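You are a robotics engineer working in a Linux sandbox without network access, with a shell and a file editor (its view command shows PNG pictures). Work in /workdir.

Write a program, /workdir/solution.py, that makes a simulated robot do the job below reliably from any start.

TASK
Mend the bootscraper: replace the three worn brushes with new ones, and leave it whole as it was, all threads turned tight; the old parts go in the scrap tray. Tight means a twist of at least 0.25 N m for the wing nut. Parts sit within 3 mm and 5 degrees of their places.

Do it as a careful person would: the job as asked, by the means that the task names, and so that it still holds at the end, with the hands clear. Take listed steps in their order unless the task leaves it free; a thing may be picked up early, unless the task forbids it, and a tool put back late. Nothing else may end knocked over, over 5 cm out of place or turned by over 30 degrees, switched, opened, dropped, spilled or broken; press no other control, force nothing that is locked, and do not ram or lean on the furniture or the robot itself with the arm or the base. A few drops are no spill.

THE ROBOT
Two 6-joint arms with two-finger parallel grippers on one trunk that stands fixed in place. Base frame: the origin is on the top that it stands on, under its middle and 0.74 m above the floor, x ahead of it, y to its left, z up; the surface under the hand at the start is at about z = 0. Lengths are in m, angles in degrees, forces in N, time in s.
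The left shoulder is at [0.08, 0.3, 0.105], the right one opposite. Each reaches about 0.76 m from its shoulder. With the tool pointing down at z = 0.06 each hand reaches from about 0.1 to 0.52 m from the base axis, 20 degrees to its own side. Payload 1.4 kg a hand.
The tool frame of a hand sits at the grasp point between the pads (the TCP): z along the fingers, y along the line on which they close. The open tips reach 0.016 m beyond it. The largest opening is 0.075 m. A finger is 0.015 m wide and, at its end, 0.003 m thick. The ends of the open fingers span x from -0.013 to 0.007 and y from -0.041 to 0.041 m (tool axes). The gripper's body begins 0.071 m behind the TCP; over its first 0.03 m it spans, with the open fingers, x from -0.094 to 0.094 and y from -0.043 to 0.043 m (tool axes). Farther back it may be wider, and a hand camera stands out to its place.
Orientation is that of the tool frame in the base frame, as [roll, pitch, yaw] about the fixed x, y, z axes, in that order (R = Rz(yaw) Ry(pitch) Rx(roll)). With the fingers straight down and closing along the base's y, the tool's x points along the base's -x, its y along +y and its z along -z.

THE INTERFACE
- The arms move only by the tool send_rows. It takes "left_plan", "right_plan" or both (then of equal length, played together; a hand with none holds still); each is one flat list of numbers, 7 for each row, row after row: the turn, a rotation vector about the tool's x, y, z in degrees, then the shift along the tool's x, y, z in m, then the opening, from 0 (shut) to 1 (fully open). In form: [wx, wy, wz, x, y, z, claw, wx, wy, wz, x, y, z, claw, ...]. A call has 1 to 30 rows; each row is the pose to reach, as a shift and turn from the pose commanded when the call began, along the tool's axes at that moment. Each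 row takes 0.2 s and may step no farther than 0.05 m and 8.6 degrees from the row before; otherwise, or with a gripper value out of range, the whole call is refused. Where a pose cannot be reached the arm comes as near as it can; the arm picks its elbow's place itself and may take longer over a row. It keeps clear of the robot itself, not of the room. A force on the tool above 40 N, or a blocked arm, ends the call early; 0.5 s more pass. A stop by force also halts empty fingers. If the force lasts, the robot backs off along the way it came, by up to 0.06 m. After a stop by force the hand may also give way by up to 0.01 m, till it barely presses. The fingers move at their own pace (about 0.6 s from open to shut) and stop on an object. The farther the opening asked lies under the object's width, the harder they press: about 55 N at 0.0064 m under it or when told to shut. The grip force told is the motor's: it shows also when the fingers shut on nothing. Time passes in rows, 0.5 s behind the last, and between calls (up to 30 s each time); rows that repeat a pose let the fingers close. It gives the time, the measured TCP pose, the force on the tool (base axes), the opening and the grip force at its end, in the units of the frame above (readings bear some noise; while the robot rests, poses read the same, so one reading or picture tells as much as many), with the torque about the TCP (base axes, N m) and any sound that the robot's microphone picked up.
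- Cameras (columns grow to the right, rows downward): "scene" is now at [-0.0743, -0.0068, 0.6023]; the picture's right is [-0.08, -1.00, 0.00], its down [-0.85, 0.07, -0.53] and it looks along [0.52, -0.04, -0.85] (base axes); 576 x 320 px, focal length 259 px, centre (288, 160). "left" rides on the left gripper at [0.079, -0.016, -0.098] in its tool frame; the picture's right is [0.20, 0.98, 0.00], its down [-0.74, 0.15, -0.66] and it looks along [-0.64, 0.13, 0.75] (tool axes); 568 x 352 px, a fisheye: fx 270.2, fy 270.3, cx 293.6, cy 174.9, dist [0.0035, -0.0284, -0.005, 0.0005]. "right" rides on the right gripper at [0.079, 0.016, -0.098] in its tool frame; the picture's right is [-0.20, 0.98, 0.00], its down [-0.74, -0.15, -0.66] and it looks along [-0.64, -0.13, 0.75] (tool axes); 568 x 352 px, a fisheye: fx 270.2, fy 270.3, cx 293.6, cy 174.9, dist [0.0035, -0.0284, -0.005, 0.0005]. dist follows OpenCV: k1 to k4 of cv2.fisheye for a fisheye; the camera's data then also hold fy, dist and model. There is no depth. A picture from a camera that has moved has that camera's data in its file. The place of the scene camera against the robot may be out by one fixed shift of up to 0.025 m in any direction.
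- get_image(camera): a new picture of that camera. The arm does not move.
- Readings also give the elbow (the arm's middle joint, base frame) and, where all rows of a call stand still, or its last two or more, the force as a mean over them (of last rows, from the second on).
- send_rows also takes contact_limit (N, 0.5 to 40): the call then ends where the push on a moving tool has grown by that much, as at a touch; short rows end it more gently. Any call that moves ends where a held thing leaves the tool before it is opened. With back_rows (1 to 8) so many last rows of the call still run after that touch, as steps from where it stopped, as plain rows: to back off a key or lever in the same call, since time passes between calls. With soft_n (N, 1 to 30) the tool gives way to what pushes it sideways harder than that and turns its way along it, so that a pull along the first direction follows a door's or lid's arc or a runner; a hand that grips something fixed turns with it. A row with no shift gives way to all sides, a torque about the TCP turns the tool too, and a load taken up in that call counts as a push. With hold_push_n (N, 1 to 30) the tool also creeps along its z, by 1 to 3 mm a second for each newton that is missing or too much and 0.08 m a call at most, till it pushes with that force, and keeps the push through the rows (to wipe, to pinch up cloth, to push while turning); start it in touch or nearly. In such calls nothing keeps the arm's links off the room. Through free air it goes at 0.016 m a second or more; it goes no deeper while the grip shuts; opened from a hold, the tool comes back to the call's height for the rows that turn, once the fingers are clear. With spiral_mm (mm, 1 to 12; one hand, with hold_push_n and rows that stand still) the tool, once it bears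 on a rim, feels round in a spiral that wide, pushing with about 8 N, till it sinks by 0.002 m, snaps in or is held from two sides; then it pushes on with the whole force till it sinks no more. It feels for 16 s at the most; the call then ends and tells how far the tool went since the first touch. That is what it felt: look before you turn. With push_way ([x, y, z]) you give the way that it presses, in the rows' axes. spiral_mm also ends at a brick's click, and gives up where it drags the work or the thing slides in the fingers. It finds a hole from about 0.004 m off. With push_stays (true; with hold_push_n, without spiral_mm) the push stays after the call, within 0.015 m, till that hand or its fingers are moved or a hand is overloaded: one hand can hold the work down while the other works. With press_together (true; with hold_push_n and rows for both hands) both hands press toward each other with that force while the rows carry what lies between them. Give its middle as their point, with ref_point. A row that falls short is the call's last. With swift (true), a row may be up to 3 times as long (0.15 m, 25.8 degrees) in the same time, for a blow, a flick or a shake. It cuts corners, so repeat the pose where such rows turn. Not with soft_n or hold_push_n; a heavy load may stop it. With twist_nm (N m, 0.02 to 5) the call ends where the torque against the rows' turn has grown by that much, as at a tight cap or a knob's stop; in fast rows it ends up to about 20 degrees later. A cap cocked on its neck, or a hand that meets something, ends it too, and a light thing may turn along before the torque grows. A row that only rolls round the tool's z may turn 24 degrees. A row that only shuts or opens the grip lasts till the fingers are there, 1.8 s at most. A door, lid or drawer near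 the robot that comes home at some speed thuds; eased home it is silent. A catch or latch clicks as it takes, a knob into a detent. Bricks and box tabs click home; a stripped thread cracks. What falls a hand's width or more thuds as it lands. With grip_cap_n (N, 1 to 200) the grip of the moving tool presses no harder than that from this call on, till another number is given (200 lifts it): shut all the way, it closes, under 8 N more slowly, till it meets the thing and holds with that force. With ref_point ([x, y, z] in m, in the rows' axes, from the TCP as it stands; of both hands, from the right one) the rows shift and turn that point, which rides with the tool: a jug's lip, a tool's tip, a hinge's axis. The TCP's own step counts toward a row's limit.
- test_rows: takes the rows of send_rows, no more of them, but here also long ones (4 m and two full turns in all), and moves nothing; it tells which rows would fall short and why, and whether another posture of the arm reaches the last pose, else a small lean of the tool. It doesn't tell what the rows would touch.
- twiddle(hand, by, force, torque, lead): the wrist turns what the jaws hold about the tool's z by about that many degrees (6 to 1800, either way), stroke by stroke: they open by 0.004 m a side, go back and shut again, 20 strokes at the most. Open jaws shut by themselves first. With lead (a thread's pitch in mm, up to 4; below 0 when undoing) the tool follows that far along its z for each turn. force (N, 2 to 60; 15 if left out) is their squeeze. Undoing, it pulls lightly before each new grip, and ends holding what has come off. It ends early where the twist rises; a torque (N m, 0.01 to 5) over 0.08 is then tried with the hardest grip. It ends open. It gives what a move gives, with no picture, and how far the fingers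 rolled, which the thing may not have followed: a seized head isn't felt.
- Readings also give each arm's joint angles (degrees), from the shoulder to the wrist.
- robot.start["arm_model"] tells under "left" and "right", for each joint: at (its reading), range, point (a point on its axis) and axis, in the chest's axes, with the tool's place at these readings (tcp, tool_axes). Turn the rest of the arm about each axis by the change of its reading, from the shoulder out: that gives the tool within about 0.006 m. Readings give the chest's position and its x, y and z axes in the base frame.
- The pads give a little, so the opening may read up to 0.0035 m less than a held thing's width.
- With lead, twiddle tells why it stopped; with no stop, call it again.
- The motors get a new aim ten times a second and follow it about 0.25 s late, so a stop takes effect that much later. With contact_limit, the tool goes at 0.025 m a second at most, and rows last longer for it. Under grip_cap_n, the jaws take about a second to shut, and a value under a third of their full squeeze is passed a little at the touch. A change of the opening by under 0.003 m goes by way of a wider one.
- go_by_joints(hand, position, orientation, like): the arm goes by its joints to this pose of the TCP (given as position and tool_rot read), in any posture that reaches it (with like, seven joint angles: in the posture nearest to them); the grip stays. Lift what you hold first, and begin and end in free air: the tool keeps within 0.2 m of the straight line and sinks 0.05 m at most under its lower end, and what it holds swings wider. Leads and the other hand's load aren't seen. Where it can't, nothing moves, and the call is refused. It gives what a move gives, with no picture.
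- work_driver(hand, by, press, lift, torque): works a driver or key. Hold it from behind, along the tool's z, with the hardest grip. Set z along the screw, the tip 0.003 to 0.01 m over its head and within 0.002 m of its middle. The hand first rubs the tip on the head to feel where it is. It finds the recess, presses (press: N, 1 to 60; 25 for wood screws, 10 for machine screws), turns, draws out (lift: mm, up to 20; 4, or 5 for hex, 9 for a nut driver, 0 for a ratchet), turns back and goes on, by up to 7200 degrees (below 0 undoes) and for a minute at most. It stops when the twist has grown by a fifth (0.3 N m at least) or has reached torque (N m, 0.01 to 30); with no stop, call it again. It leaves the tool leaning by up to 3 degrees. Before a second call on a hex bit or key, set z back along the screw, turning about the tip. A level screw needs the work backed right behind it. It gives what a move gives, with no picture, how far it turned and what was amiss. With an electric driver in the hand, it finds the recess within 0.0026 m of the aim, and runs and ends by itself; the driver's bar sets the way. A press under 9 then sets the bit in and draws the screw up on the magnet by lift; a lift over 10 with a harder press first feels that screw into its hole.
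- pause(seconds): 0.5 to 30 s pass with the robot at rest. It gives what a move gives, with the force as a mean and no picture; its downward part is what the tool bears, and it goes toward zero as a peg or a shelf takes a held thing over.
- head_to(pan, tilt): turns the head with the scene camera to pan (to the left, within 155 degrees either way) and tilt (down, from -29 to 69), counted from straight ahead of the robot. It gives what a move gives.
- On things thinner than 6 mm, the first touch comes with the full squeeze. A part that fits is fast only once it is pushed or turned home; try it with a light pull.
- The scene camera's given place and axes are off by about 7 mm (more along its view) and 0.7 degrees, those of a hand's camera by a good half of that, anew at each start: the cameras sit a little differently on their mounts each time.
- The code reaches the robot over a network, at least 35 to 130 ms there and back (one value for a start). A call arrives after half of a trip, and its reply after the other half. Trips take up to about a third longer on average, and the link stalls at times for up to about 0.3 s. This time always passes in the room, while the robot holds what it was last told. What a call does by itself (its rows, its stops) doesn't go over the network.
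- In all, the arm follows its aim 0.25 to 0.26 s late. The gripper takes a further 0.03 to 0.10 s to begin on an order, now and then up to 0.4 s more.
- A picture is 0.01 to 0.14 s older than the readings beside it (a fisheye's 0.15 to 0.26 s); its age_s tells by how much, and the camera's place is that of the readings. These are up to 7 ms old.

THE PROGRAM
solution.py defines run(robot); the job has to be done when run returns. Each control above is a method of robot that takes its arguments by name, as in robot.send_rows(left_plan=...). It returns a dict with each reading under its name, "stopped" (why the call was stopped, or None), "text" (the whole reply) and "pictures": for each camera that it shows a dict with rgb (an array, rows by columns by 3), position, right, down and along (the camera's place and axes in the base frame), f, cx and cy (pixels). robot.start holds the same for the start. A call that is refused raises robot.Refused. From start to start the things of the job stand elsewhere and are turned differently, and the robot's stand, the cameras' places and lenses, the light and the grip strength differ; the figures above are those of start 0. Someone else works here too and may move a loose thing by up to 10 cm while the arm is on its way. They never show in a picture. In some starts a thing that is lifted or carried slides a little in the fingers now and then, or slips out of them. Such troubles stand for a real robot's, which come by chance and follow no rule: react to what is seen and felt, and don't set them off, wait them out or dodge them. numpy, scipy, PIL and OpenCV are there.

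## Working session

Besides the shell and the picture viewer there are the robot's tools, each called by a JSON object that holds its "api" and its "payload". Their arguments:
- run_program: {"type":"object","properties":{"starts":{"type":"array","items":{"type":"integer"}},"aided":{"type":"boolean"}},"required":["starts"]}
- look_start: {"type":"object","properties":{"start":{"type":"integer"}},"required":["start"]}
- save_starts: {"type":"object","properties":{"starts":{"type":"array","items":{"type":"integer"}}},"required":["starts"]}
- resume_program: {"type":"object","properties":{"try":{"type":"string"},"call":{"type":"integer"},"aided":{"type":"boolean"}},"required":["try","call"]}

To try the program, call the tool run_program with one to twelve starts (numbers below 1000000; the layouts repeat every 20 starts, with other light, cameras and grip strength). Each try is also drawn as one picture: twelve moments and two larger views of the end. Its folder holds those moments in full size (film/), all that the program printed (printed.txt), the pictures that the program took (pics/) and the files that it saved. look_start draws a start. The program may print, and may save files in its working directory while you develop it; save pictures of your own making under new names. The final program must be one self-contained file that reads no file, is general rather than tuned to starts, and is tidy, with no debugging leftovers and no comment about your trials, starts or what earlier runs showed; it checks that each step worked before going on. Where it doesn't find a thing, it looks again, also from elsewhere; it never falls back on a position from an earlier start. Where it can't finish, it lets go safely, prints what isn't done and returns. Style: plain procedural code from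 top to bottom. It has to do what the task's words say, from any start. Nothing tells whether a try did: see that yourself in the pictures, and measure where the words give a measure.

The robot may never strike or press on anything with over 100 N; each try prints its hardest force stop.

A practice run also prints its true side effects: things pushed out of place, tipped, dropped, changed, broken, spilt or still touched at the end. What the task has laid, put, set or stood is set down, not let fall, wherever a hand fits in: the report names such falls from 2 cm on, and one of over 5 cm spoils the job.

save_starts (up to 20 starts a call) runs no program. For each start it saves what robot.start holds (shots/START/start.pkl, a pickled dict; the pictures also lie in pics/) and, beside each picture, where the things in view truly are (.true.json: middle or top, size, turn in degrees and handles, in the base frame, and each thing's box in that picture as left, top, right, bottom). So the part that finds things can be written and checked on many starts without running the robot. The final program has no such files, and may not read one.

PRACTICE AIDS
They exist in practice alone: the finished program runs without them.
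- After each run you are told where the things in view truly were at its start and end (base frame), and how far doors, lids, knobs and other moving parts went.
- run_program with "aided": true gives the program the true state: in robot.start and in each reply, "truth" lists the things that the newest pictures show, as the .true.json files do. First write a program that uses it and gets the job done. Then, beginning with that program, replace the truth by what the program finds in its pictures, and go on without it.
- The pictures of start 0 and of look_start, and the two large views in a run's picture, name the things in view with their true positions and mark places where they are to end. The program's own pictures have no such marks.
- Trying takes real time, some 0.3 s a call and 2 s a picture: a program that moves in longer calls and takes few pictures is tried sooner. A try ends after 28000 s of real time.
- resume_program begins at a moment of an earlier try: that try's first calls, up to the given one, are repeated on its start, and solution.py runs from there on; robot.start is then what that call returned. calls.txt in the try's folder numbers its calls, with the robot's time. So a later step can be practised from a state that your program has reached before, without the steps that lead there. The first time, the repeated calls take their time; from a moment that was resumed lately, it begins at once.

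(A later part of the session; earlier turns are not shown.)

```bash
cd /workdir/dev; cat g_handle.py
```

```text
# ---------------------------------------------------------------- picking up and setting down

def frame(host):
    return place(host) if host else np.eye(4)


def nearer_arm(T):
    return min(S["arms"].values(), key=lambda arm: reach(arm, T))


def over_base(T):
    return bool(np.all(np.abs(apply(inv(place("base")), T[:3, 3])[:2]) < (0.11, 0.14)))


def ways_round(thing, seats):
    return [seat @ turn(z=yaw) for seat in seats for yaw in range(0, 360, thing["period"])]


def grip_pose(kind, x, yaw, lean):
    """The tool's pose on a part, with the ends of the pads at the part's gripping height."""
    pads = shift(y=kind["middle"]) @ turn(z=yaw) @ down(x, 0, kind["height"] + 0.00006 * lean, 0, lean)
    return pads @ shift(0.001, 0, -0.011)


def way_in(thing, T, G):
    """The poses of a tool that holds a part by G, from the mouth of the part's seat down to T."""
    pivot = turn(z=180 * (G[0, 0] > 0)) @ shift(0.092, 0.02) if thing["period"] == 180 else np.eye(4)
    return [T @ pivot @ shift(x / 1000, y / 1000, z / 1000) @ turn(x=-roll, y=pitch) @ inv(pivot) @ G
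            for x, y, z, roll, pitch in thing["way_in"]]


def fits(arm, thing, T, G, on_base, room=0.003):
    """Whether the open hand has room to hold a part at T by G, and reaches all the way into its seat and out."""
    poses = [T @ G] + on_base * [shift(z=thing["entry"] + 0.008) @ T @ G, *way_in(thing, T, G)[:1]]
    return within_reach(arm, poses) and clearance(poses[:1], hand_points(thing["opening"]))[0] > room


def can_descend(arm, T):
    return allowed(arm, [shift(z=0.06) @ T, T])


def choose_grip(name, host, seats):
    """A hand, its pose on the thing and its sideways tilt; if there is one, such that it also reaches a seat."""
    thing, T, choices = S["things"][name], place(name), []
    ends = [T] + [frame(host) @ seat for seat in seats[:1]]
    arms = [arm for arm in S["arms"].values() if arm is nearer_arm(T) or abs(bearing(arm, T)) < 73 and reach(arm, T) < 0.6]
    arms.sort(key=lambda arm: max(reach(arm, end) for end in ends))
    offsets = np.roll(thing["offsets"], -(thing["misses"] // 2))
    grips = [grip_pose(thing, x, yaw, lean) for lean in thing["leans"] for x in offsets for yaw in (0, 180)]
    grips.sort(key=lambda G: round(intrusion([T @ G], BODY)[0], 2))
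    for tilt in (0,) if thing["host"] else (0, 5, -5, 10, -10):
        for G, arm in ((G, arm) for G in grips for arm in arms):
            if fits(arm, thing, T, tilted(G, tilt), over_base(T)):
                direct = not seats or G[2, 2] < -0.92 + 0.06 * (thing["period"] == 360) and any(
                    fits(arm, thing, frame(host) @ seat, G, host == "base") for seat in seats)
                choices.append((arm, G, tilt))
                if direct and can_descend(arm, T @ tilted(G, tilt)):
                    return choices[-1]
        for arm, G, tilt in choices:
            if can_descend(arm, T @ tilted(G, tilt)):
                return arm, G, tilt
        choices = []
    for arm in S["arms"].values():
        go_home(arm)
    thing["askew"] = thing["misses"] > 1
    raise Trouble("no hand can take hold of the %s" % name)


def tilted(G, tilt):
    return shift(z=0.0004 * abs(tilt)) @ G @ turn(x=tilt)


def take_hold(arm, name, G):
    """Note that the hand holds this thing. The pads square it up; the rest is as it was measured."""
    thing = S["things"][name]
    off = unnudge(inv(place(name) @ G) @ tool(arm)) * [1, 0, 1, 0, 1, 0]
    thing.update(host=arm["name"], seat=inv(G @ nudge(off)), misses=0)
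    arm.update({"load": thing, "held gap": arm["gap"]})


def close_on(arm, name, G, width, play=0.004, force=200, step=0.015, press=0.0):
    """Bring the open fingers to their pose on a part, and close them on it."""
    note_truth(name)  #D
    if go(arm, place(name) @ G, step=step, press=press) or apart(tool(arm), place(name) @ G)[0] > 0.002 + play:
        raise Trouble("the fingers did not get down beside the %s" % name)
    grip(arm, 0, force)
    if not holds(arm, width - 0.001, play):
        raise Trouble("the fingers did not close on the %s" % name)


def pick_up(arm, name, G, tilt):
    thing, T = S["things"][name], place(name)
    host, seat, grasp, entry = thing["host"], thing["seat"], tilted(G, tilt), thing["entry"] * over_base(T)
    opening = next((wide for wide in (OPEN, 0.062) if clearance([T @ grasp], hand_points(wide))[0] > 0.008), 0)
    find(arm, host or name, T @ grasp, OPEN)
    travel(arm, shift(z=thing["hover"]) @ place(name) @ grasp, max(opening, thing["opening"]))
    if host or thing["marks"]:
        check_place(arm, host or name)
    close_on(arm, name, grasp, thing["width"])
    take_hold(arm, name, G)
    note_truth(name)  #D
    lift(arm, entry)
    if thing["kind"] == "side brush" and host:
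        held = thing["seat"]
        photo(arm)
        if apart(held, thing["seat"])[0] > 0.01:
            set_down(arm, host, seat, False)
            raise Trouble("the %s slid in the fingers" % name)
    if doorway(arm, tool(arm)) is not None:
        go(arm, doorway(arm, tool(arm)))
    note_truth(name)  #D


def doorway(arm, T):
    """If the load is hemmed in above T, as between the studs: the pose a step nearer where it is free."""
    nearer = T @ shift(y=-0.04 * np.sign(T[0, 1]))
    room = clearance([shift(z=0.02) @ P for P in (T, nearer)], bulk(arm, arm["gap"]))
    return nearer if room[0] < 0.01 < room[1] else None


def lift(arm, entry):
    above = shift(z=entry + 0.015) @ tool(arm)
    go(arm, above, step=0.012)
    if tool(arm)[2, 3] < above[2, 3] - 0.012:
        name = arm["load"]["name"]
        go(arm, tool(arm))
        lose_track(name)
        raise Trouble("the %s does not come up" % name)


def free_spots(kind, arms, reserved=(), ample=0.05):
    """Poses on the table with room for a thing, best first: off to one hand's side, or handy for both."""
    spots = [shift(x, y) @ turn(z=yaw) for x in np.arange(0.02, 0.45, 0.02) for y in np.arange(-0.6, 0.61, 0.02)
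             if all(0.18 < reach(arm, shift(x, y)) < 0.42 for arm in arms) for yaw in (0, 45, 90, 135)]
    room = clearance(spots, cloud(kind["boxes"], 0.025), [*reserved, (place("base"), LEAFLET)])
    cost = -4 * np.minimum(room, ample)
    for k, T in enumerate(spots):
        far = max(reach(arm, T) for arm in arms)
        cost[k] += far + abs(T[0, 0]) / 20 - min(T[0, 3], 0.16) if len(arms) > 1 else 0.4 * abs(far - 0.24) + 0.5 * max(0.2 - abs(T[1, 3]), 0)
    return [spots[k] for k in np.argsort(cost) if room[k] > 0.022]


def parking(arm, relay):
    """Where to put the held thing for now. Room is kept for handing brushes over and for the side brushes."""
    thing, both, reserved = arm["load"], list(S["arms"].values()), []
    if not relay:
        reserved = [(T, [box((-0.1, 0.1), (-0.032, 0.032), (0, 0.04), DARK)]) for T in free_spots(NEW_BRUSH, both)[:1]]
        for name in hosted("base") if thing["kind"] == "nut" else []:
            if name.endswith("side brush"):
                reserved += [(T, SIDE_BRUSH["boxes"]) for T in free_spots(SIDE_BRUSH, [nearer_arm(place(name))], reserved)[:1]]
    for arms, kept, room in (both if relay else [arm], reserved, 0.02), (both if relay else [arm], [], 0.008), ([arm], [], 0.003):
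        for T in free_spots(thing, arms, kept)[:80]:
            for way in T, T @ turn(z=180):
                if fits(arm, thing, way, inv(thing["seat"]), False, room) and can_descend(arm, way @ inv(thing["seat"])):
                    return way
    raise Missing("there is no room on the table for the %s" % thing["name"])


FEEL = [(0, 0)] + [(r * np.cos(a), r * np.sin(a)) for r, n in ((0.002, 6), (0.004, 6)) for a in rad(np.arange(n) * 360 / n)]


def feel_for_stud(arm, goal, entry):
    """Lower a part over the end of its stud, trying at goal and then round about it."""
    depth = min(entry, 0.012)
    for dx, dy in FEEL:
        go(arm, shift(dx, dy, entry + 0.005) @ goal, step=0.008)
        note_truth(arm["load"]["name"])  #D
        go(arm, shift(dx, dy, entry - depth) @ goal, step=0.005, press=1)
        log("  sunk %.1f" % (1000 * (goal[2, 3] + entry - tool(arm)[2, 3])))  #D
        if tool(arm)[2, 3] < goal[2, 3] + entry - 0.6 * depth:
            return True
        go(arm, shift(dx, dy, entry + 0.012) @ goal)
    return False


def approach(arm, host, seat):
    """Carry the held thing to just above its seat, and measure both anew."""
    thing = arm["load"]
    entry = thing["entry"] * (host == "base")
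    if host:
        find(arm, host, shift(z=entry) @ frame(host) @ seat @ inv(thing["seat"]))
    above = shift(z=0.045 if host == "tray" else entry + 0.018) @ frame(host) @ seat
    door = doorway(arm, above @ inv(thing["seat"]))
    travel(arm, above @ inv(thing["seat"]) if door is None else door)
    if host == "base":
        check_place(arm, host)
    elif thing["slides"]:
        photo(arm)
    if door is not None:
        go(arm, shift(z=entry + 0.018) @ frame(host) @ seat @ inv(thing["seat"]), step=0.012)


def set_down(arm, host, seat, afresh=True):
    """Lower the held thing onto the table or into its seat till it bears there, and let go."""
    thing = arm["load"]
    if afresh:
        approach(arm, host, seat)
    T, G, entry = frame(host) @ seat, inv(thing["seat"]), thing["entry"] * (host == "base")
    note_truth(thing["name"])  #D
    if not entry or not afresh or thing["kind"] == "new brush" or feel_for_stud(arm, T @ G, entry):
        if entry and thing["way_in"]:
            go(arm, *way_in(thing, T, G), step=0.006 if thing["kind"] == "new brush" else 0.01)
        go(arm, T @ G, step=0.01, press=4)
    note_truth(thing["name"])  #D
    log("  short %.1f" % (1000 * (tool(arm)[2, 3] - (T @ G)[2, 3])))  #D
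    if thing["slides"] and tool(arm)[2, 3] > (T @ G)[2, 3] + 0.003:
        photo(arm)
    if place(thing["name"])[2, 3] > T[2, 3] + (0.004 if entry else 0.022):
        thing["misses"] += 1
        go(arm, shift(z=entry + 0.025) @ T @ G, step=0.012)
        raise Trouble("the %s did not go down into its place" % thing["name"])
    let_go(arm)
    if host:
        thing.update(host=host, seat=seat)
    note_truth(thing["name"])  #D
    go(arm, shift(z=thing["hover"]) @ tool(arm), step=0.015)
    if entry and thing["slides"]:
        check_seat(arm, thing["name"])
    note_truth(thing["name"])  #D


def check_seat(arm, name):
    """Make sure that a brush has stayed down and straight in its seat."""
    pic = photo(arm)
    see(pic, "base", 0.75)
    T, share = measure(pic, name, np.r_[0.003, 0.003, 0.005, 0.04, 0.04, 0.03])
    distance, degrees = apart(T, place(name))
    if share > 0.7 and (distance > 0.006 or degrees > 5):
        lose_track(name)
        raise Trouble("the %s sits askew" % name)


def let_go(arm):
    """Stop pressing, then open the fingers a little."""
    thing, arm["load"] = arm["load"], None
    put(thing["name"], flat(place(thing["name"])), 0.003, 3)
    go(arm, shift(z=0.0005) @ tool(arm))
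    grip(arm, thing["width"] + 0.012)


def wing_grip(roll, way):
    """The tool's pose on a nut's wing tips, this far round from its top; way 1 has the camera on the outside."""
    return shift(z=0.014) @ turn(x=roll) @ grip_pose(dict(middle=0, height=-0.003), 0, -90 * way * np.sign(roll), 0)


def other_grips(thing):
    """Poses of the tool on a part that lies any side up, and the width there; those nearest to its top come first."""
    for roll in 0, 90, -90, 180:
        y, z = apply(turn(x=-roll), corners_of(thing))[:, 1:].T
        y = y[z > z.max() - 0.015]
        face = dict(middle=(y.min() + y.max()) / 2, height=z.max() - 0.011)
        for lean, x in ((lean, x) for lean in (0, 15, 30) for x in np.array([0, 0.3, -0.3]) * size_of(thing)[2]):
            for yaw in 0, 180:
                yield turn(x=roll) @ grip_pose(face, x, yaw, lean), np.ptp(y)
        if thing["kind"] == "nut" and not roll:
            yield from ((wing_grip(side * degrees, way), 0.04) for degrees in (60, 68, 45, 95, 80, 110, 125)
                        for side in (1, -1) for way in (1, -1))


def pick_up_askew(name):
    """Take hold of a part that lies askew, wherever the hand finds room; after misses, in other ways."""
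    thing, T = S["things"][name], place(name)
    arms = sorted(S["arms"].values(), key=lambda arm: reach(arm, T))
    grips = [(*grip, tilt) for tilt in (0, 15, -15, 30, -30) for grip in other_grips(thing)]
    if thing["misses"] > 1:
        np.random.default_rng(thing["misses"]).shuffle(grips)
    for G, width, tilt in grips:
        poses = [shift(z=rise) @ T @ G @ turn(x=tilt) for rise in np.arange(0, 0.009, 0.001)]
        for opening in (min(width + 0.024, OPEN), min(width + 0.012, OPEN)) if poses[0][2, 2] < -0.5 else ():
            free = ((clearance(poses, hand_points(opening, 0.02), TABLE_TOP) > -0.001)
                    & (clearance(poses, hand_points(opening, 0), TABLE_TOP) > 0.003)
                    & (clearance(poses, BODY, TABLE_TOP) > 0.012))
            grasp = poses[free.argmax()]
            for arm in arms if free.any() else ():
                if has_access(arm, grasp):
                    log("GRIP askew", name, arm["name"], "tool tilt %.0f on part %.0f" % (180 - tilt_of(grasp), 180 - tilt_of(G)), "opening %.0f" % (1000 * opening), "rise", free.argmax(), tilt)  #D
                    travel(arm, grasp @ shift(z=-0.04), opening)
                    close_on(arm, name, inv(T) @ grasp, width, 0.011, 14 if thing["kind"] == "nut" else 200, 0.005, 1)
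                    return take_hold(arm, name, G)
    raise Missing("no hand can take hold of the %s where it lies" % name)


def has_access(arm, T):
    """Whether the hand gets to T and away again, along its fingers as well as upwards."""
    poses = [shift(z=0.04) @ T @ shift(z=-0.04), T @ shift(z=-0.04), T, shift(z=0.04) @ T]
    return not intrusion([T], BODY)[0] and within_reach(arm, poses) and allowed(arm, poses) and way_to(arm, poses[1])


def stand_up(arm):
    """Put the held part on the table as nearly upright as the hand can turn it, and let it settle.

    A nut that would fall back is laid flat instead, where the hand has room to take it by the wing tips."""
    thing, opening = arm["load"], min(arm["gap"] + 0.012, OPEN)
    spots = np.array([T @ turn(z=yaw) for T in free_spots(thing, [arm], (), 0.1)[:300] for yaw in (0, 180)])
    points, nut = hand_points(opening), thing["kind"] == "nut"
    for roll in sorted([*range(-30, 31, 5), 90, -90] if nut else range(-180, 180, 5), key=abs):
        lie = shift(z=-apply(turn(x=roll), corners_of(thing))[:, 2].min()) @ turn(x=roll)
        grasp = lie @ inv(thing["seat"])
        if grasp[2, 2] > -0.3 or apply(grasp, points)[:, 2].min() < 0.001 or apply(grasp, BODY)[:, 2].min() < 0.015:
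            continue
        grasps = [grasp] + [turn(z=yaw) @ lie @ wing_grip(-60 * np.sign(roll), 1)
                            for yaw in (-20, 20) if nut and abs(roll) == 90]
        room = np.min([clearance(spots @ G, np.r_[points, points - [0, 0, 0.04]]) for G in grasps], 0)
        both_ways = np.minimum(room.reshape(-1, 2).min(1), 0.015).repeat(2)
        for k in np.argsort(-both_ways - np.minimum(room, 0.03), kind="stable"):
            T, out = spots[k] @ grasp, rad(bearing(arm, spots[k]))
            if (room[k] > 0.008 and abs(T[:2, 2] @ [np.cos(out), np.sin(out)]) < 0.4
                    and within_reach(arm, spots[k] @ grasps) and all(has_access(arm, G) for G in spots[k] @ grasps)):
                log("STAND UP", thing["name"], "roll", roll, "tool tilt %.0f" % (180 - tilt_of(T)), (1000 * T[:3, 3]).round(), "room %.0f" % (1000 * room[k]))  #D
                travel(arm, shift(z=0.03) @ T)
                go(arm, T, step=0.006, press=1)
                note_truth(thing["name"])  #D
                lose_track(thing["name"])
                go(arm, tool(arm))
                grip(arm, opening)
                update(S["robot"].pause(seconds=1.5))
                go(arm, T @ shift(z=-0.015), step=0.003)
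                return go(arm, T @ shift(z=-0.04), shift(z=0.04) @ T @ shift(z=-0.04), step=0.015)
    raise Missing("there is no room on the table for the %s" % thing["name"])


def bring(name, host=None, seats=()):
    """Carry a part to one of these seats, or to a free spot; by way of the table if no hand reaches both ends."""
    thing = S["things"][name]
    seats = ways_round(thing, seats)
    for _ in range(16):
        try:
            if thing["lost"]:
                search(name)
            if thing["host"] not in SIDE:
                pick_up_askew(name) if thing["askew"] else pick_up(*choose_grip_logged(name, host, seats))
            arm = S["arms"][thing["host"]]
            if thing["askew"]:
                stand_up(arm)
                continue
            for seat in seats if thing["misses"] < 2 else ():
                if fits(arm, thing, frame(host) @ seat, inv(thing["seat"]), host == "base"):
                    return set_down(arm, host, seat)
            set_down(arm, None, parking(arm, bool(seats) and not thing["misses"]))
            if not seats:
                return None
        except Trouble as trouble:
            if thing["host"] not in SIDE:
                thing["misses"] += 1
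                if thing["askew"] or thing["misses"] > 3:
                    lose_track(name)
            recover(trouble)
    raise Missing("the %s could not be brought to its place" % name)


def choose_grip_logged(name, host, seats):
    arm, G, tilt = choose_grip(name, host, seats)
    log("GRIP", name, arm["name"], G[:3, 3].round(3), "lean %.0f" % np.degrees(np.arccos(-G[2, 2])), tilt)  #D
    return arm, name, G, tilt


def recover(trouble):
    """Free an empty hand that is down among the things."""
    print("Trying again:", trouble)
    log("TROUBLE", trouble)  #D
    for arm in S["arms"].values():
        if not arm["load"] and not arm["home"]:
            grip(arm, max(arm["gap"] + 0.01, 0.052))
            go(arm, shift(z=np.clip(0.1 - tool(arm)[2, 3], 0.025, 0.06)) @ tool(arm))
        if not arm["home"]:
            settle(arm)
```

```bash
cd /workdir/runs; ls -d 017*; for s in 35 41; do echo == $s; grep -nE "STEP|GRIP|STAND|INSPECT|FOUND|TROUBLE|DONE" 017_start$s/log.txt | cut -c1-170; done
```

```text
017_start23
017_start24
017_start32
017_start35
017_start37
017_start41
017_start47
017_start48
== 35
3:STEP 1 call 0 survey () cpu 0
50:STEP 2 call 15 take_off_nut ('right',) cpu 8
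189:STEP 3 call 99 bring ('right side brush',) cpu 17
191:GRIP right side brush right [ 0.004 -0.016  0.046] lean 15 0
233:STEP 4 call 122 take_off_nut ('left',) cpu 22
246:TROUBLE the base has been moved
262:TROUBLE the base has been moved
278:TROUBLE the base has been moved
294:TROUBLE the base has been moved
310:TROUBLE the base has been moved
326:TROUBLE the base has been moved
342:TROUBLE the base has been moved
346:TROUBLE the left wing nut cannot be gripped on its stud
350:NOT DONE the left wing nut could not be undone
== 41
3:STEP 1 call 0 survey () cpu 1
50:STEP 2 call 15 take_off_nut ('right',) cpu 9
178:STEP 3 call 92 bring ('right side brush',) cpu 16
180:GRIP right side brush right [ 0.004 -0.016  0.046] lean 15 0
220:STEP 4 call 113 take_off_nut ('left',) cpu 21
348:STEP 5 call 190 bring ('left side brush',) cpu 29
350:GRIP left side brush right [-0.004 -0.016  0.046] lean 15 0
390:STEP 6 call 211 bring ('worn brush 1', 'tray') cpu 33
392:GRIP worn brush 1 right [-0.003  0.     0.02 ] lean 10 0
411:TROUBLE the worn brush 1 has shifted in the fingers
414:STAND UP worn brush 1 roll 0 tool tilt 10 [140. -23.  22.] room 39
439:  INSPECT worn brush 1 [139. -21.  19.] 2 rating 0.53 [138. -17.  17.] yaw 89 tilt 0
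440:  FOUND worn brush 1 rating 0.53 host None askew False tilt 0
443:GRIP worn brush 1 right [-0.003  0.     0.02 ] lean 10 0
485:STEP 7 call 260 bring ('worn brush 2', 'tray') cpu 41
487:GRIP worn brush 2 right [-0.003  0.     0.02 ] lean 10 0
532:STEP 8 call 281 bring ('worn brush 3', 'tray') cpu 44
534:GRIP worn brush 3 right [-0.003  0.     0.02 ] lean 10 0
577:STEP 9 call 301 bring ('new brush 1', 'base') cpu 47
581:GRIP new brush 1 right [0.017 0.    0.02 ] lean 10 0
599:TROUBLE the fingers did not get down beside the new brush 1
605:GRIP new brush 1 right [0.017 0.    0.02 ] lean 10 0
620:TROUBLE the new brush 1 has been moved
628:GRIP new brush 1 right [0.032 0.    0.02 ] lean 10 0
647:TROUBLE the new brush 1 has been moved
655:GRIP new brush 1 right [0.032 0.    0.02 ] lean 10 0
670:TROUBLE the new brush 1 has been moved
694:  INSPECT new brush 1 [205. 166.  19.] 3 rating 0.44 [215. 162.  22.] yaw 160 tilt 4
695:  FOUND new brush 1 rating 0.44 host None askew True tilt 4
699:GRIP askew new brush 1 left tool tilt 4 on part 0 opening 60 rise 0 0
708:STAND UP new brush 1 roll 0 tool tilt 0 [240. 255.  36.] room 66
733:  INSPECT new brush 1 [238. 280.  19.] 2 rating 0.54 [241. 289.  18.] yaw -90 tilt 2
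734:  FOUND new brush 1 rating 0.54 host None askew False tilt 2
737:GRIP new brush 1 left [-0.003  0.     0.02 ] lean 10 0
780:GRIP new brush 1 right [ 0.003 -0.     0.02 ] lean 10 0
818:TROUBLE the base was not at its place
823:TROUBLE the right arm was held up on its way
828:TROUBLE the right arm was held up on its way
833:TROUBLE the right arm was held up on its way
838:TROUBLE the right arm was held up on its way
843:TROUBLE the right arm was held up on its way
848:TROUBLE the right arm was held up on its way
853:TROUBLE the right arm was held up on its way
858:TROUBLE the right arm was held up on its way
863:TROUBLE the right arm was held up on its way
```

```bash
cd /workdir/dev; cat view.py replay.py mkres.py ed.py mocks.sh; ls ../runs/017_start35
```

```text
import sys,pickle,cv2,numpy as np
# view.py rundir cols scale idx... [crop=x0,y0,x1,y1] [raw]
def load(run): return pickle.load(open(f'/workdir/runs/{run}/log.pkl','rb'))
def rgb(e): return cv2.imdecode(e['png'],1)
if __name__=='__main__':
    D=load(sys.argv[1]); cols=int(sys.argv[2]); sc=float(sys.argv[3]); ims=[]; crop=None
    for a in sys.argv[4:]:
        if a.startswith('crop='): crop=[int(int(v)*sc) for v in a[5:].split(',')]
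    for a in sys.argv[4:]:
        if not a.lstrip('-').isdigit(): continue
        i=int(a)%len(D['pics']); im=cv2.resize(rgb(D['pics'][i])[:,:,::-1],None,fx=sc,fy=sc,interpolation=cv2.INTER_CUBIC); im=(255*(im/255.)**.7).astype(np.uint8)
        if 'raw' not in sys.argv:
          for j,uv,good in D['fits']:
            if j==i:
                for u,g in zip((uv+.5)*sc-.5,good): cv2.circle(im,tuple(np.round(u*16).astype(int)),14,(0,255,0) if g else (0,0,255),-1,cv2.LINE_AA,4)
        im=np.ascontiguousarray(im[::-1,::-1])
        if crop: im=np.ascontiguousarray(im[crop[1]:crop[3],crop[0]:crop[2]])
        cv2.putText(im,str(i),(4,16),0,.6,(0,255,255),2); ims.append(im)
    h=max(i.shape[0] for i in ims); w=max(i.shape[1] for i in ims); ims=[np.pad(i,((0,h-i.shape[0]),(0,w-i.shape[1]),(0,0))) for i in ims]
    while len(ims)%cols: ims.append(ims[0]*0)
    cv2.imwrite('/workdir/pics/m.png',np.vstack([np.hstack(ims[i:i+cols]) for i in range(0,len(ims),cols)]))
import sys,pickle,cv2,numpy as np,time,zlib
import sol
from sol import *
def load(run): return pickle.load(open(f'/workdir/runs/{run}/log.pkl','rb'))
def restore(D,i,state=True):
    e=D['pics'][i]; pic=classify(dict(e['pic'],rgb=cv2.imdecode(e['png'],1)))
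    pic['hidden']=np.unpackbits(e['hidden'])[:pic['hidden'].size].reshape(pic['hidden'].shape)>0
    if state: S.update(pickle.loads(zlib.decompress(e['S'])))
    pic['arm']=S['arms'][e['arm']] if e['arm'] else None
    return pic
import json,glob
class R: pass
def shot(s):
    R.start=pickle.load(open(f'/workdir/shots/{s}/start.pkl','rb')); sol._begin(R); T={}
    for f in glob.glob(f'/workdir/shots/{s}/pics/*.true.json'):
        for t in json.load(open(f))['things']:
            if 'centre' in t: T[(t['name'],tuple(t['centre']))]=t
    return list(T.values())
np.set_printoptions(precision=3,linewidth=200,suppress=True)
"""mkres.py out.py 'python code for the job' run:checkid ... -> script that resumes from whichever state matches the robot"""
import sys,pickle,base64
states=[]
for a in sys.argv[3:]:
    run,k=a.split(':'); D=pickle.load(open(f'/workdir/runs/{run}/log.pkl','rb')); c=[c for c in D['checks'] if c[0]==int(k)][0]
    states.append((c[0],c[1],base64.b64encode(c[2]).decode())); print(run,'step',c[0],'call',c[1],c[3])
job=sys.argv[2]
open(sys.argv[1],'w').write('''
MAX_TROUBLES=12
MAX_TIME=9999
STATES=%r
def pick_state(robot):
    def d(s):
        A=pickle.loads(zlib.decompress(base64.b64decode(s[2])))["arms"]
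        return sum(norm(A[n]["read"][:3,3]-robot.start[n+"_position"]) for n in A)
    return min(STATES,key=d)
def freshen():
    for n,t in S["things"].items():
        for k,K in dict(nut=NUT,worn=WORN_BRUSH,new=NEW_BRUSH,side=SIDE_BRUSH,base=BASE,tray=TRAY).items():
            if k in n: t.update(K)
        t.setdefault("askew",False)
'''%(states,)+(('''STEPS=()
def run(robot):
    begin(robot)
    try:
        %s
    except (Trouble,Missing) as e: log("NOT DONE",e)
'''%job) if job else ''))
def sub(f,a,b,n=1):
    s=open(f).read(); assert s.count(a)>=1,(f,a); open(f,'w').write(s.replace(a,b) if n==0 else s.replace(a,b,n))
def between(f,a,b,new):
    s=open(f).read(); i=s.index(a); j=s.index(b,i) if b else len(s); open(f,'w').write(s[:i]+new+s[j:])
#!/bin/bash
# mocks.sh seed "a b c" "d e f"
cd /workdir/dev; (OMP_NUM_THREADS=1 python3 mock.py $1 $2 > /tmp/a.txt 2>&1 &  OMP_NUM_THREADS=1 python3 mock.py $1 $3 > /tmp/b.txt 2>&1; wait); cat /tmp/a.txt /tmp/b.txt
calls.txt
film
film.png
log.pkl
log.txt
pics
printed.txt
solution.py
```

```bash
cd /workdir/runs; sed -n 233,280p 017_start35/log.txt | cut -c1-220
```

```text
STEP 4 call 122 take_off_nut ('left',) cpu 22
  lookouts 130 [('2.8', array([-40.,  70.,  40.]), -29), ('3.0', array([-0., 70., 40.]), -29)]
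  TEST [255.  10. 146.] every row is in reach
 travel cost 1.57 top 146 lack 0 rows 29
t218 c124 r [254.3   9.9 146.9] yaw 17.8 z [-3.9  5.5] lag [-0.4 -0.7  0.4 -0.3  0.4  0.1] F [-1.5 -1.7 -0.1] Mz -0.04 gap 74.7 0.0   
PHOTO 17 right
  see base
   fit 0.90 surprise 6.9 [-0.4  3.3 -4.1] [0.4 0.5 0. ]
 travel cost 0.81 top 136 lack 0 rows 11
t223 c127 r [333.4 -10.6 136.1] yaw 90.3 z [-0.2 10. ] lag [-0.1 -1.2  1.3 -0.8  0.3  0.5] F [-2.2 -2.5 -1.5] Mz -0.04 gap 74.7 0.1   
PHOTO 18 right
  see base
   fit 0.21 surprise 0.2 [ 0.  -0.2  0.3] [ 0. -0.  0.]
TROUBLE the base has been moved
t225 c130 r [333.5 -10.5 136.1] yaw 90.3 z [-0.2 10. ] lag [-0.1 -1.2  1.3 -0.8  0.3  0.5] F [-2.9 -3.9 -2.1] Mz -0.06 gap 74.7 0.0 {'grip_cap_n': 200}  
t226 c131 r [334.1 -10.6 160.3] yaw 90.6 z [-0.2  9.9] lag [ 0.2 -0.2 -0.1  0.   0.1  0. ] F [-1.5 -1.8 -1.9] Mz 0.05 gap 74.7 0.0   
    off [ 0.6 -0.1 -0.8] [-0.1  0.   0.3]
  lookouts 130 [('2.8', array([-40.,  70.,  40.]), -29), ('3.1', array([-0., 70., 40.]), -29)]
  TEST [256.   8. 146.] every row is in reach
 travel cost 1.06 top 146 lack 0 rows 11
t234 c134 r [256.3   6.9 145.8] yaw 17.3 z [-4.   5.4] lag [ 0.1 -1.   1.1 -0.9  0.3 -0.5] F [-3.6 -2.8 -1.6] Mz 0.02 gap 74.7 0.1   
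PHOTO 19 right
  see base
   fit 0.93 surprise 1.0 [ 0.8 -1.4 -0.7] [-0.   0.1 -0.3]
 travel cost 0.80 top 136 lack 0 rows 11
t239 c137 r [335.6 -12.3 135.4] yaw 90.2 z [-0.1  9.8] lag [-0.1 -1.1  1.2 -0.8  0.4  0.5] F [-2.8 -3.8 -3. ] Mz -0.02 gap 74.7 0.0   
PHOTO 20 right
  see base
   fit 0.18 surprise 1.0 [-0.7 -0.2 -0.2] [-0.   0.1  0.1]
TROUBLE the base has been moved
t241 c140 r [335.7 -12.2 135.5] yaw 90.2 z [-0.1  9.9] lag [-0.1 -1.1  1.2 -0.9  0.4  0.5] F [-2.7 -3.1 -0.9] Mz -0.01 gap 74.7 0.1 {'grip_cap_n': 200}  
t242 c141 r [336.3 -13.4 159.4] yaw 90.4 z [-0.1  9.9] lag [ 0.  -0.8  0.9 -0.6  0.2  0.1] F [-3.3 -3.3 -2.7] Mz -0.04 gap 74.7 0.0   
    off [ 0.6 -1.2 -1.1] [-0.  -0.   0.1]
  lookouts 140 [('3.1', array([-0., 70., 40.]), -29), ('3.2', array([-120.,  -70.,   40.]), 0)]
  TEST [285.  36. 146.] every row is in reach
 travel cost 1.14 top 146 lack 0 rows 11
t250 c144 r [284.6  34.5 145.9] yaw 17.6 z [-1.   8.9] lag [-0.5 -0.8  0.8 -0.5  0.4 -0.6] F [-3.8 -3.8 -3.2] Mz -0.03 gap 74.7 0.0   
PHOTO 21 right
  see base
   fit 0.87 surprise 0.8 [-1.   1.6 -0.1] [0.1 0.  0.3]
 travel cost 0.88 top 139 lack 0 rows 11
t255 c147 r [334.6 -10.7 136.1] yaw 90.2 z [-0.3  9.9] lag [-0.2 -0.7  0.5 -0.4  0.2  0.4] F [-3.3 -3.9 -1.8] Mz -0.01 gap 74.7 0.0   
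PHOTO 22 right
  see base
   fit 0.21 surprise 0.4 [ 0.2 -0.2  0.3] [ 0. -0. -0.]
TROUBLE the base has been moved
t257 c150 r [334.7 -10.5 136.1] yaw 90.2 z [-0.2  9.9] lag [-0.2 -0.7  0.5 -0.4  0.2  0.4] F [-3.  -3.6 -1.7] Mz -0.06 gap 74.7 0.1 {'grip_cap_n': 200}  
t258 c151 r [336.1 -11.5 160.3] yaw 90.3 z [-0.  10.1] lag [-0.2 -0.5  0.4 -0.3 -0.2  0.1] F [-3.7 -4.2 -3.5] Mz -0.02 gap 74.7 0.1   
```

```bash
cd /workdir/runs; sed -n 577,672p 017_start41/log.txt | cut -c1-220; sed -n 805,830p 017_start41/log.txt | cut -c1-320
```

```text
STEP 9 call 301 bring ('new brush 1', 'base') cpu 47
  TEST [205. 165.  20.] right hand would fall short: row 10, 11, 12 (row 10: the arm would meet the other arm; short by 0.005 m and 0.0 degrees; no clear posture reaches the last pose from here; it does with the tool tur
  TEST [210. 163.  20.] right hand would fall short: row 10, 11, 12 (row 10: the arm would meet the other arm; short by 0.011 m and 1.0 degrees; no clear posture reaches the last pose from here; it does with the tool tur
  TEST [223. 158.  20.] every row is in reach
GRIP new brush 1 right [0.017 0.    0.02 ] lean 10 0
  lookouts 2 [('0.8', array([-40.,  -0.,  80.]), 1), ('1.0', array([-80.,  -0.,  80.]), 1)]
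  TEST [186. 171. 100.] every row is in reach
 travel cost 3.44 top 100 lack 0 rows 21
t471 c306 r [185.  170.8  97.8] yaw -17.9 z [-7.8  7.5] lag [-0.3 -0.5 -0.3  0.3 -0.  -0.5] F [-2.2 -5.2 -2.4] Mz -0.01 gap 75.0 0.1   
PHOTO 38 right
  spots [('0.83', array([210., 164.,   0.]), -18)]
   fit 1.00 surprise 0.0 [-0.  0.  0.] [0. 0. 0.]
  see new brush 1
   fit 0.97 surprise 0.2 [-2.9  0.4  0.1] [ 0.  -0.  -1.1]
 travel cost 5.39 top 100 lack 0 rows 10
t476 c309 r [222.4 158.5  64.9] yaw -20.0 z [10.4  1. ] lag [-0.3  1.2 -0.   0.5 -0.5 -0.3] F [1.8 6.4 2.3] Mz 0.02 gap 75.0 0.1   
PHOTO 39 right
  see new brush 1
   fit 0.98 surprise 2.3 [0.7 0.9 0.6] [ 0.1 -0.  -0.1]
      TRUE new brush 1 [210. 168.  19.] 160.0 0 est-true [-1.8 -2.6  0. ] 0.8 base [0.385, -0.108] -90.0 est-true [-0.2 -1.5]
t478 c312 r [223.1 162.6  34.6] yaw -19.4 z [10.  -1.3] lag [-0.2 -3.4  1.8 -1.4 -0.4  0.1] F [-2.2 -9.1 -2.2] Mz 0.07 gap 75.0 0.1   {'right hand out of reach, approached as far as the arm can': 'row 3 (row 3: the arm w
    off [-1.   3.2 15.1] [ 2.1 -0.6  0.2]
TROUBLE the fingers did not get down beside the new brush 1
t480 c314 r [223.3 163.2  34.9] yaw -19.4 z [10.1 -1.1] lag [-0.1  0.  -0.1  0.   0.  -0. ] F [-0.3 -1.1 -0.9] Mz 0.01 gap 75.0 0.0 {'grip_cap_n': 200}  
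t481 c315 r [221.9 161.5  82.3] yaw -20.0 z [11.   2.1] lag [ 0.5 -0.3  2.2 -1.1  0.7  0.5] F [-1.1 -2.  -2. ] Mz -0.05 gap 75.0 0.1   
    off [ -1.4  -1.7 -12.6] [ 3.3 -1.   0. ]
  TEST [211. 164.  20.] right hand would fall short: row 10, 11, 12 (row 10: the arm would meet the other arm; short by 0.011 m and 1.0 degrees; no clear posture reaches the last pose from here; it does with the tool tur
  TEST [224. 160.  20.] every row is in reach
GRIP new brush 1 right [0.017 0.    0.02 ] lean 10 0
  lookouts 2 [('0.8', array([-40.,  -0.,  80.]), 1), ('1.0', array([-80.,  -0.,  80.]), 1)]
  TEST [187. 173. 100.] every row is in reach
 travel cost 4.80 top 100 lack 0 rows 6
t484 c320 r [185.1 172.9  96.7] yaw -18.2 z [-7.6  7.5] lag [-0.1 -0.7  0.2 -0.1  1.  -0.3] F [-3.2 -8.2 -2.7] Mz 0.0 gap 75.0 0.0   
PHOTO 40 right
  spots [('0.83', array([208., 165.,   0.]), -18)]
   fit 1.00 surprise 0.0 [0. 0. 0.] [-0.  0.  0.]
  see new brush 1
   fit 0.99 surprise 0.2 [-3.2 -0.3 -0. ] [ 0.  -0.  -0.9]
 travel cost 5.65 top 100 lack 0 rows 11
t489 c323 r [221.8 160.7  68.3] yaw -19.9 z [10.6  1.5] lag [-0.5  1.1 -0.6  0.6 -0.5 -0.4] F [2.5 8.3 2.6] Mz -0.02 gap 75.0 0.1   
PHOTO 41 right
  see new brush 1
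   fit 0.50 surprise 0.4 [0.2 0.3 0.1] [ 0.  -0.  -0.1]
TROUBLE the new brush 1 has been moved
t492 c326 r [221.7 160.5  67.9] yaw -19.9 z [10.6  1.5] lag [-0.5  1.1 -0.4  0.4 -0.5 -0.4] F [1.1 5.2 1.7] Mz 0.07 gap 75.0 0.0 {'grip_cap_n': 200}  
t492 c327 r [220.6 158.9  99.8] yaw -20.1 z [10.9  2.4] lag [ 0.4  0.8  1.2 -0.4  0.5  0.2] F [-1.5 -4.5 -3. ] Mz -0.03 gap 75.0 0.1   
    off [-1.1 -1.7 -0.2] [ 0.9 -0.3  0. ]
  TEST [221. 161.  20.] right hand would fall short: row 12 (row 12: the arm would meet the other arm; short by 0.004 m and 0.0 degrees; no clear posture reaches the last pose from here; it does with the tool turned by [
  TEST [189. 172.  20.] right hand would fall short: row 11, 12 (row 11: the arm would meet the other arm; short by 0.01 m and 1.0 degrees; no clear posture reaches the last pose from here; it does with the tool turned b
  TEST [227. 159.  20.] right hand would fall short: row 10, 11, 12 (row 10: the arm would meet the other arm; short by 0.009 m and 1.0 degrees; no clear posture reaches the last pose from here; it does with the tool tur
  TEST [235. 156.  20.] every row is in reach
GRIP new brush 1 right [0.032 0.    0.02 ] lean 10 0
  lookouts 2 [('0.8', array([-40.,  -0.,  80.]), 1), ('1.0', array([-80.,  -0.,  80.]), 1)]
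  TEST [198. 169. 100.] every row is in reach
 travel cost 4.23 top 100 lack 0 rows 5
t496 c334 r [196.8 169.7  96.9] yaw -17.9 z [-7.6  7.8] lag [-0.2 -0.6  0.2 -0.4  0.8 -0.4] F [-0.3 -2.9 -0.8] Mz 0.02 gap 75.0 0.1   
PHOTO 42 right
  spots [('0.81', array([208., 166.,   0.]), -18)]
   fit 1.00 surprise 0.0 [-0.  0.  0.] [ 0.  0. -0.]
  see new brush 1
   fit 0.00 surprise 0.0 [0. 0. 0.] [-0. -0. -0.]
  spots [('0.82', array([205., 166.,   0.]), -18), ('0.42', array([373., 198.,   0.]), 78), ('0.30', array([334., 191.,   0.]), -54)]
   fit 1.00 surprise 0.0 [-0.  0.  0.] [ 0.  0. -0.]
  see new brush 1
   fit 0.97 surprise 0.1 [ 0.2 -0.1 -0.1] [-0.  -0.  -0.9]
 travel cost 5.05 top 100 lack 0 rows 11
t501 c337 r [234.7 153.5  65. ] yaw -19.6 z [10.9  1. ] lag [-0.3  0.7  0.8 -0.  -0.2 -0.4] F [ 0.5 -1.4 -1.3] Mz 0.01 gap 75.0 0.0   
PHOTO 43 right
  see new brush 1
   fit 0.50 surprise 1.1 [0.3 0.7 0.2] [ 0.1 -0.  -0.1]
TROUBLE the new brush 1 has been moved
t503 c340 r [234.8 153.9  65.4] yaw -19.6 z [10.9  1. ] lag [-0.3  0.8  0.6  0.1 -0.2 -0.4] F [ 0.9  3.1 -0.7] Mz 0.04 gap 75.0 0.1 {'grip_cap_n': 200}  
t504 c341 r [234.2 152.  105.6] yaw -19.9 z [11.3  2.4] lag [ 0.3  0.   0.7 -0.1  0.5  0.1] F [-0.1 -1.  -0.2] Mz -0.01 gap 75.0 0.0   
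    off [-0.6 -1.9  5.6] [ 1.4 -0.4  0. ]
  TEST [221. 160.  20.] right hand would fall short: row 12 (row 12: the arm would meet the other arm; short by 0.004 m and 0.0 degrees; no clear posture reaches the last pose from here; it does with the tool turned by [
  TEST [189. 172.  20.] right hand would fall short: row 11, 12 (row 11: the arm would meet the other arm; short by 0.01 m and 1.0 degrees; no clear posture reaches the last pose from here; it does with the tool turned b
  TEST [227. 159.  20.] right hand would fall short: row 10, 11, 12 (row 10: the arm would meet the other arm; short by 0.01 m and 1.0 degrees; no clear posture reaches the last pose from here; it does with the tool turn
  TEST [235. 156.  20.] every row is in reach
GRIP new brush 1 right [0.032 0.    0.02 ] lean 10 0
  lookouts 2 [('0.8', array([-40.,  -0.,  80.]), 1), ('1.0', array([-80.,  -0.,  80.]), 1)]
  TEST [198. 169. 100.] every row is in reach
 travel cost 4.07 top 100 lack 0 rows 9
t508 c348 r [194.5 168.8  94.4] yaw -17.8 z [-7.9  7.2] lag [ 0.  -0.4  0.4 -0.2  0.8 -0.3] F [2.1 5.3 1.5] Mz 0.01 gap 75.0 0.0   
PHOTO 44 right
  spots [('0.80', array([208., 166.,   0.]), -18)]
   fit 1.00 surprise 0.0 [-0.  0.  0.] [-0. -0. -0.]
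  see new brush 1
   fit 0.99 surprise 0.2 [-3.  -0.7  0. ] [ 0.  -0.  -0.9]
 travel cost 5.09 top 100 lack 0 rows 11
t512 c351 r [234.3 155.7  67.5] yaw -19.6 z [10.7  1.1] lag [-0.3  1.5 -1.1  1.1 -0.4 -0.4] F [2.5 5.  1.1] Mz -0.01 gap 75.0 0.0   
PHOTO 45 right
  see new brush 1
   fit 0.50 surprise 0.3 [0.2 0.3 0.1] [ 0.  -0.  -0.1]
TROUBLE the new brush 1 has been moved
t515 c354 r [234.2 155.6  67.4] yaw -19.6 z [10.7  1.1] lag [-0.3  1.4 -0.9  1.  -0.4 -0.4] F [1.8 4.7 1.1] Mz 0.05 gap 75.0 0.1 {'grip_cap_n': 200}  
t516 c355 r [233.  153.2  99.9] yaw -19.8 z [11.   2.2] lag [ 0.4  1.5 -0.8  0.7  0.6  0.1] F [-2.4 -7.2 -2.7] Mz -0.01 gap 75.0 0.0   
 travel cost 1.34 top 80 lack 0 rows 13
t614 c422 r [ 377.1 -111.9   79.4] yaw 60.3 z [4.8 8.3] lag [ 0.4 -0.4  0.8 -0.7  0.4  0.3] F [-3.8 -2.  -2.4] Mz -0.02 gap 39.2 54.1   
PHOTO 56 right
  measure new brush 1 ['0.99', '0.99', '0.99', '0.77', '0.80'] [-1.5  0.1 -1.5] [ 0.2 -0.1  0.2] sd [0.7 0.3 0.5]
  see base
   fit 0.65 surprise 2.9 [1.1 0.  0.3] [-0.  -0.2 -0. ]
  spots [('0.51', array([388., -86.,   0.]), -2), ('0.31', array([ 384., -146.,    0.]), -2)]
   fit 1.00 surprise 0.0 [ 0.  0. -0.] [-0. -0. -0.]
  see base
   fit 0.55 surprise 0.8 [-1.7 -3.9  0.2] [ 0.  -0.1  2.2]
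   fit 1.00 surprise 0.0 [-0. -0.  0.] [-0. -0. -0.]
  see base
   fit 0.58 surprise 0.6 [1.5 0.5 0.2] [ 0.  -0.1  2.2]
TROUBLE the base was not at its place
  lookouts 11 [('2.8', array([-0., 70., 40.]), -30), ('3.1', array([-0.,  0., 40.]), -30)]
  TEST [ 378. -151.   81.] every row is in reach
 travel cost 1.79 top 140 lack 0 rows 8
t620 c427 r [ 409.3 -125.    90.9] yaw 62.9 z [12.  13.4] lag [ 0.6  0.9 -1.9 -7.1 -1.2 -1. ] F [5.8 6.7 0.5] Mz 0.15 gap 39.2 54.1   
TROUBLE the right arm was held up on its way
  lookouts 11 [('2.8', array([-0., 70., 40.]), -30), ('3.1', array([-0.,  0., 40.]), -30)]
  TEST [ 378. -151.   81.] every row is in reach
 travel cost 0.46 top 81 lack 0 rows 3
t622 c430 r [ 407.9 -124.5   88.9] yaw 62.9 z [11.5 13.8] lag [ 1.3 -0.2 -0.3 -8.3 -1.8 -1.1] F [ 1.7  3.9 -2. ] Mz 0.18 gap 39.2 53.9   
TROUBLE the right arm was held up on its way
  lookouts 11 [('2.8', array([-0., 70., 40.]), -30), ('3.1', array([-0.,  0., 40.]), -30)]
  TEST [ 378. -151.   81.] every row is in reach
```

```bash
cd /workdir/dev; python3 view.py 017_start35 2 1.3 17 18 20 22; cp ../pics/m.png ../pics/m1.png; python3 view.py 017_start41 2 1.3 39 41 55 56; cp ../pics/m.png ../pics/m2.png; sed -n 780,866p ../runs/017_start41/log.txt | cut -c1-200 | head -50
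```

```text
GRIP new brush 1 right [ 0.003 -0.     0.02 ] lean 10 0
  lookouts 3 [('0.8', array([-40.,   0.,  80.]), 0), ('1.0', array([-80.,   0.,  80.]), 0)]
  TEST [159. -42. 100.] every row is in reach
 travel cost 1.12 top 127 lack 0 rows 21
t602 c412 r [159.6 -41.1  97.3] yaw 90.1 z [-0.  -9.9] lag [-0.4 -0.5  0.5 -0.9 -0.5  0.3] F [-1.2 -3.7 -0.9] Mz -0.01 gap 75.0 0.0   
PHOTO 54 right
  spots [('0.88', array([162.,   4.,   0.]), -90)]
   fit 1.00 surprise 0.0 [0. 0. 0.] [ 0. -0. -0.]
  see new brush 1
   fit 1.00 surprise 0.3 [ 0.6 -0.8 -0.3] [ 0.  -0.   0.3]
 travel cost 0.34 top 100 lack 0 rows 5
t606 c415 r [159.6  -0.7  67.8] yaw 90.5 z [0.2 9.8] lag [ 0.2 -1.   0.1  0.1  0.6  0. ] F [0.4 0.  1.7] Mz 0.04 gap 75.0 0.0   
PHOTO 55 right
  see new brush 1
   fit 0.95 surprise 8.0 [-1.  -1.9 -0. ] [-0.1  0.   0.1]
      TRUE new brush 1 [162.   6.  19.] 90.0 0 est-true [-1.4 -1.9  0. ] 0.5 base [0.385, -0.108] -90.0 est-true [-0.6 -0.2]
t608 c418 r [160.8  -0.8  18. ] yaw 90.0 z [0.  9.6] lag [ 0.3 -0.7 -0.3  0.5  0.6 -0. ] F [-0.9  0.2  2.8] Mz 0.02 gap 75.0 0.1   
    off [ 0.2 -2.  -1.8] [-0.4 -0.  -0.4]
t609 c419 r [160.9  -0.5  17.8] yaw 90.0 z [0.  9.5] lag [ 0.3 -0.6 -0.4  0.5  0.6 -0. ] F [-0.9 -0.9  2.1] Mz 0.0 gap 39.2 53.9 {'grip_cap_n': 200}  
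      TRUE new brush 1 [161.   6.  19.] 90.0 0 est-true [-0.1 -1.9  0. ] 0.0 base [0.385, -0.108] -90.0 est-true [-0.6 -0.2]
t610 c420 r [161.7   0.1  34.5] yaw 89.9 z [0.  9.8] lag [ 0.2  0.8  0.7 -0.4  0.2  0.2] F [-1.   0.4 -3.3] Mz 0.03 gap 39.2 54.0   
    off [0.8 0.6 1.7] [ 0.3  0.  -0.1]
      TRUE new brush 1 [162.   6.  35.] 90.0 0 est-true [-0.3 -1.3  0.7] -0.1 base [0.385, -0.108] -90.0 est-true [-0.6 -0.2]
  lookouts 11 [('2.8', array([-0., 70., 40.]), -30), ('3.2', array([-0.,  0., 40.]), -30)]
  TEST [ 376. -113.   80.] every row is in reach
 travel cost 1.34 top 80 lack 0 rows 13
t614 c422 r [ 377.1 -111.9   79.4] yaw 60.3 z [4.8 8.3] lag [ 0.4 -0.4  0.8 -0.7  0.4  0.3] F [-3.8 -2.  -2.4] Mz -0.02 gap 39.2 54.1   
PHOTO 56 right
  measure new brush 1 ['0.99', '0.99', '0.99', '0.77', '0.80'] [-1.5  0.1 -1.5] [ 0.2 -0.1  0.2] sd [0.7 0.3 0.5]
  see base
   fit 0.65 surprise 2.9 [1.1 0.  0.3] [-0.  -0.2 -0. ]
  spots [('0.51', array([388., -86.,   0.]), -2), ('0.31', array([ 384., -146.,    0.]), -2)]
   fit 1.00 surprise 0.0 [ 0.  0. -0.] [-0. -0. -0.]
  see base
   fit 0.55 surprise 0.8 [-1.7 -3.9  0.2] [ 0.  -0.1  2.2]
   fit 1.00 surprise 0.0 [-0. -0.  0.] [-0. -0. -0.]
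  see base
   fit 0.58 surprise 0.6 [1.5 0.5 0.2] [ 0.  -0.1  2.2]
TROUBLE the base was not at its place
  lookouts 11 [('2.8', array([-0., 70., 40.]), -30), ('3.1', array([-0.,  0., 40.]), -30)]
  TEST [ 378. -151.   81.] every row is in reach
 travel cost 1.79 top 140 lack 0 rows 8
t620 c427 r [ 409.3 -125.    90.9] yaw 62.9 z [12.  13.4] lag [ 0.6  0.9 -1.9 -7.1 -1.2 -1. ] F [5.8 6.7 0.5] Mz 0.15 gap 39.2 54.1   
TROUBLE the right arm was held up on its way
  lookouts 11 [('2.8', array([-0., 70., 40.]), -30), ('3.1', array([-0.,  0., 40.]), -30)]
  TEST [ 378. -151.   81.] every row is in reach
 travel cost 0.46 top 81 lack 0 rows 3
t622 c430 r [ 407.9 -124.5   88.9] yaw 62.9 z [11.5 13.8] lag [ 1.3 -0.2 -0.3 -8.3 -1.8 -1.1] F [ 1.7  3.9 -2. ] Mz 0.18 gap 39.2 53.9   
TROUBLE the right arm was held up on its way
  lookouts 11 [('2.8', array([-0., 70., 40.]), -30), ('3.1', array([-0.,  0., 40.]), -30)]
```

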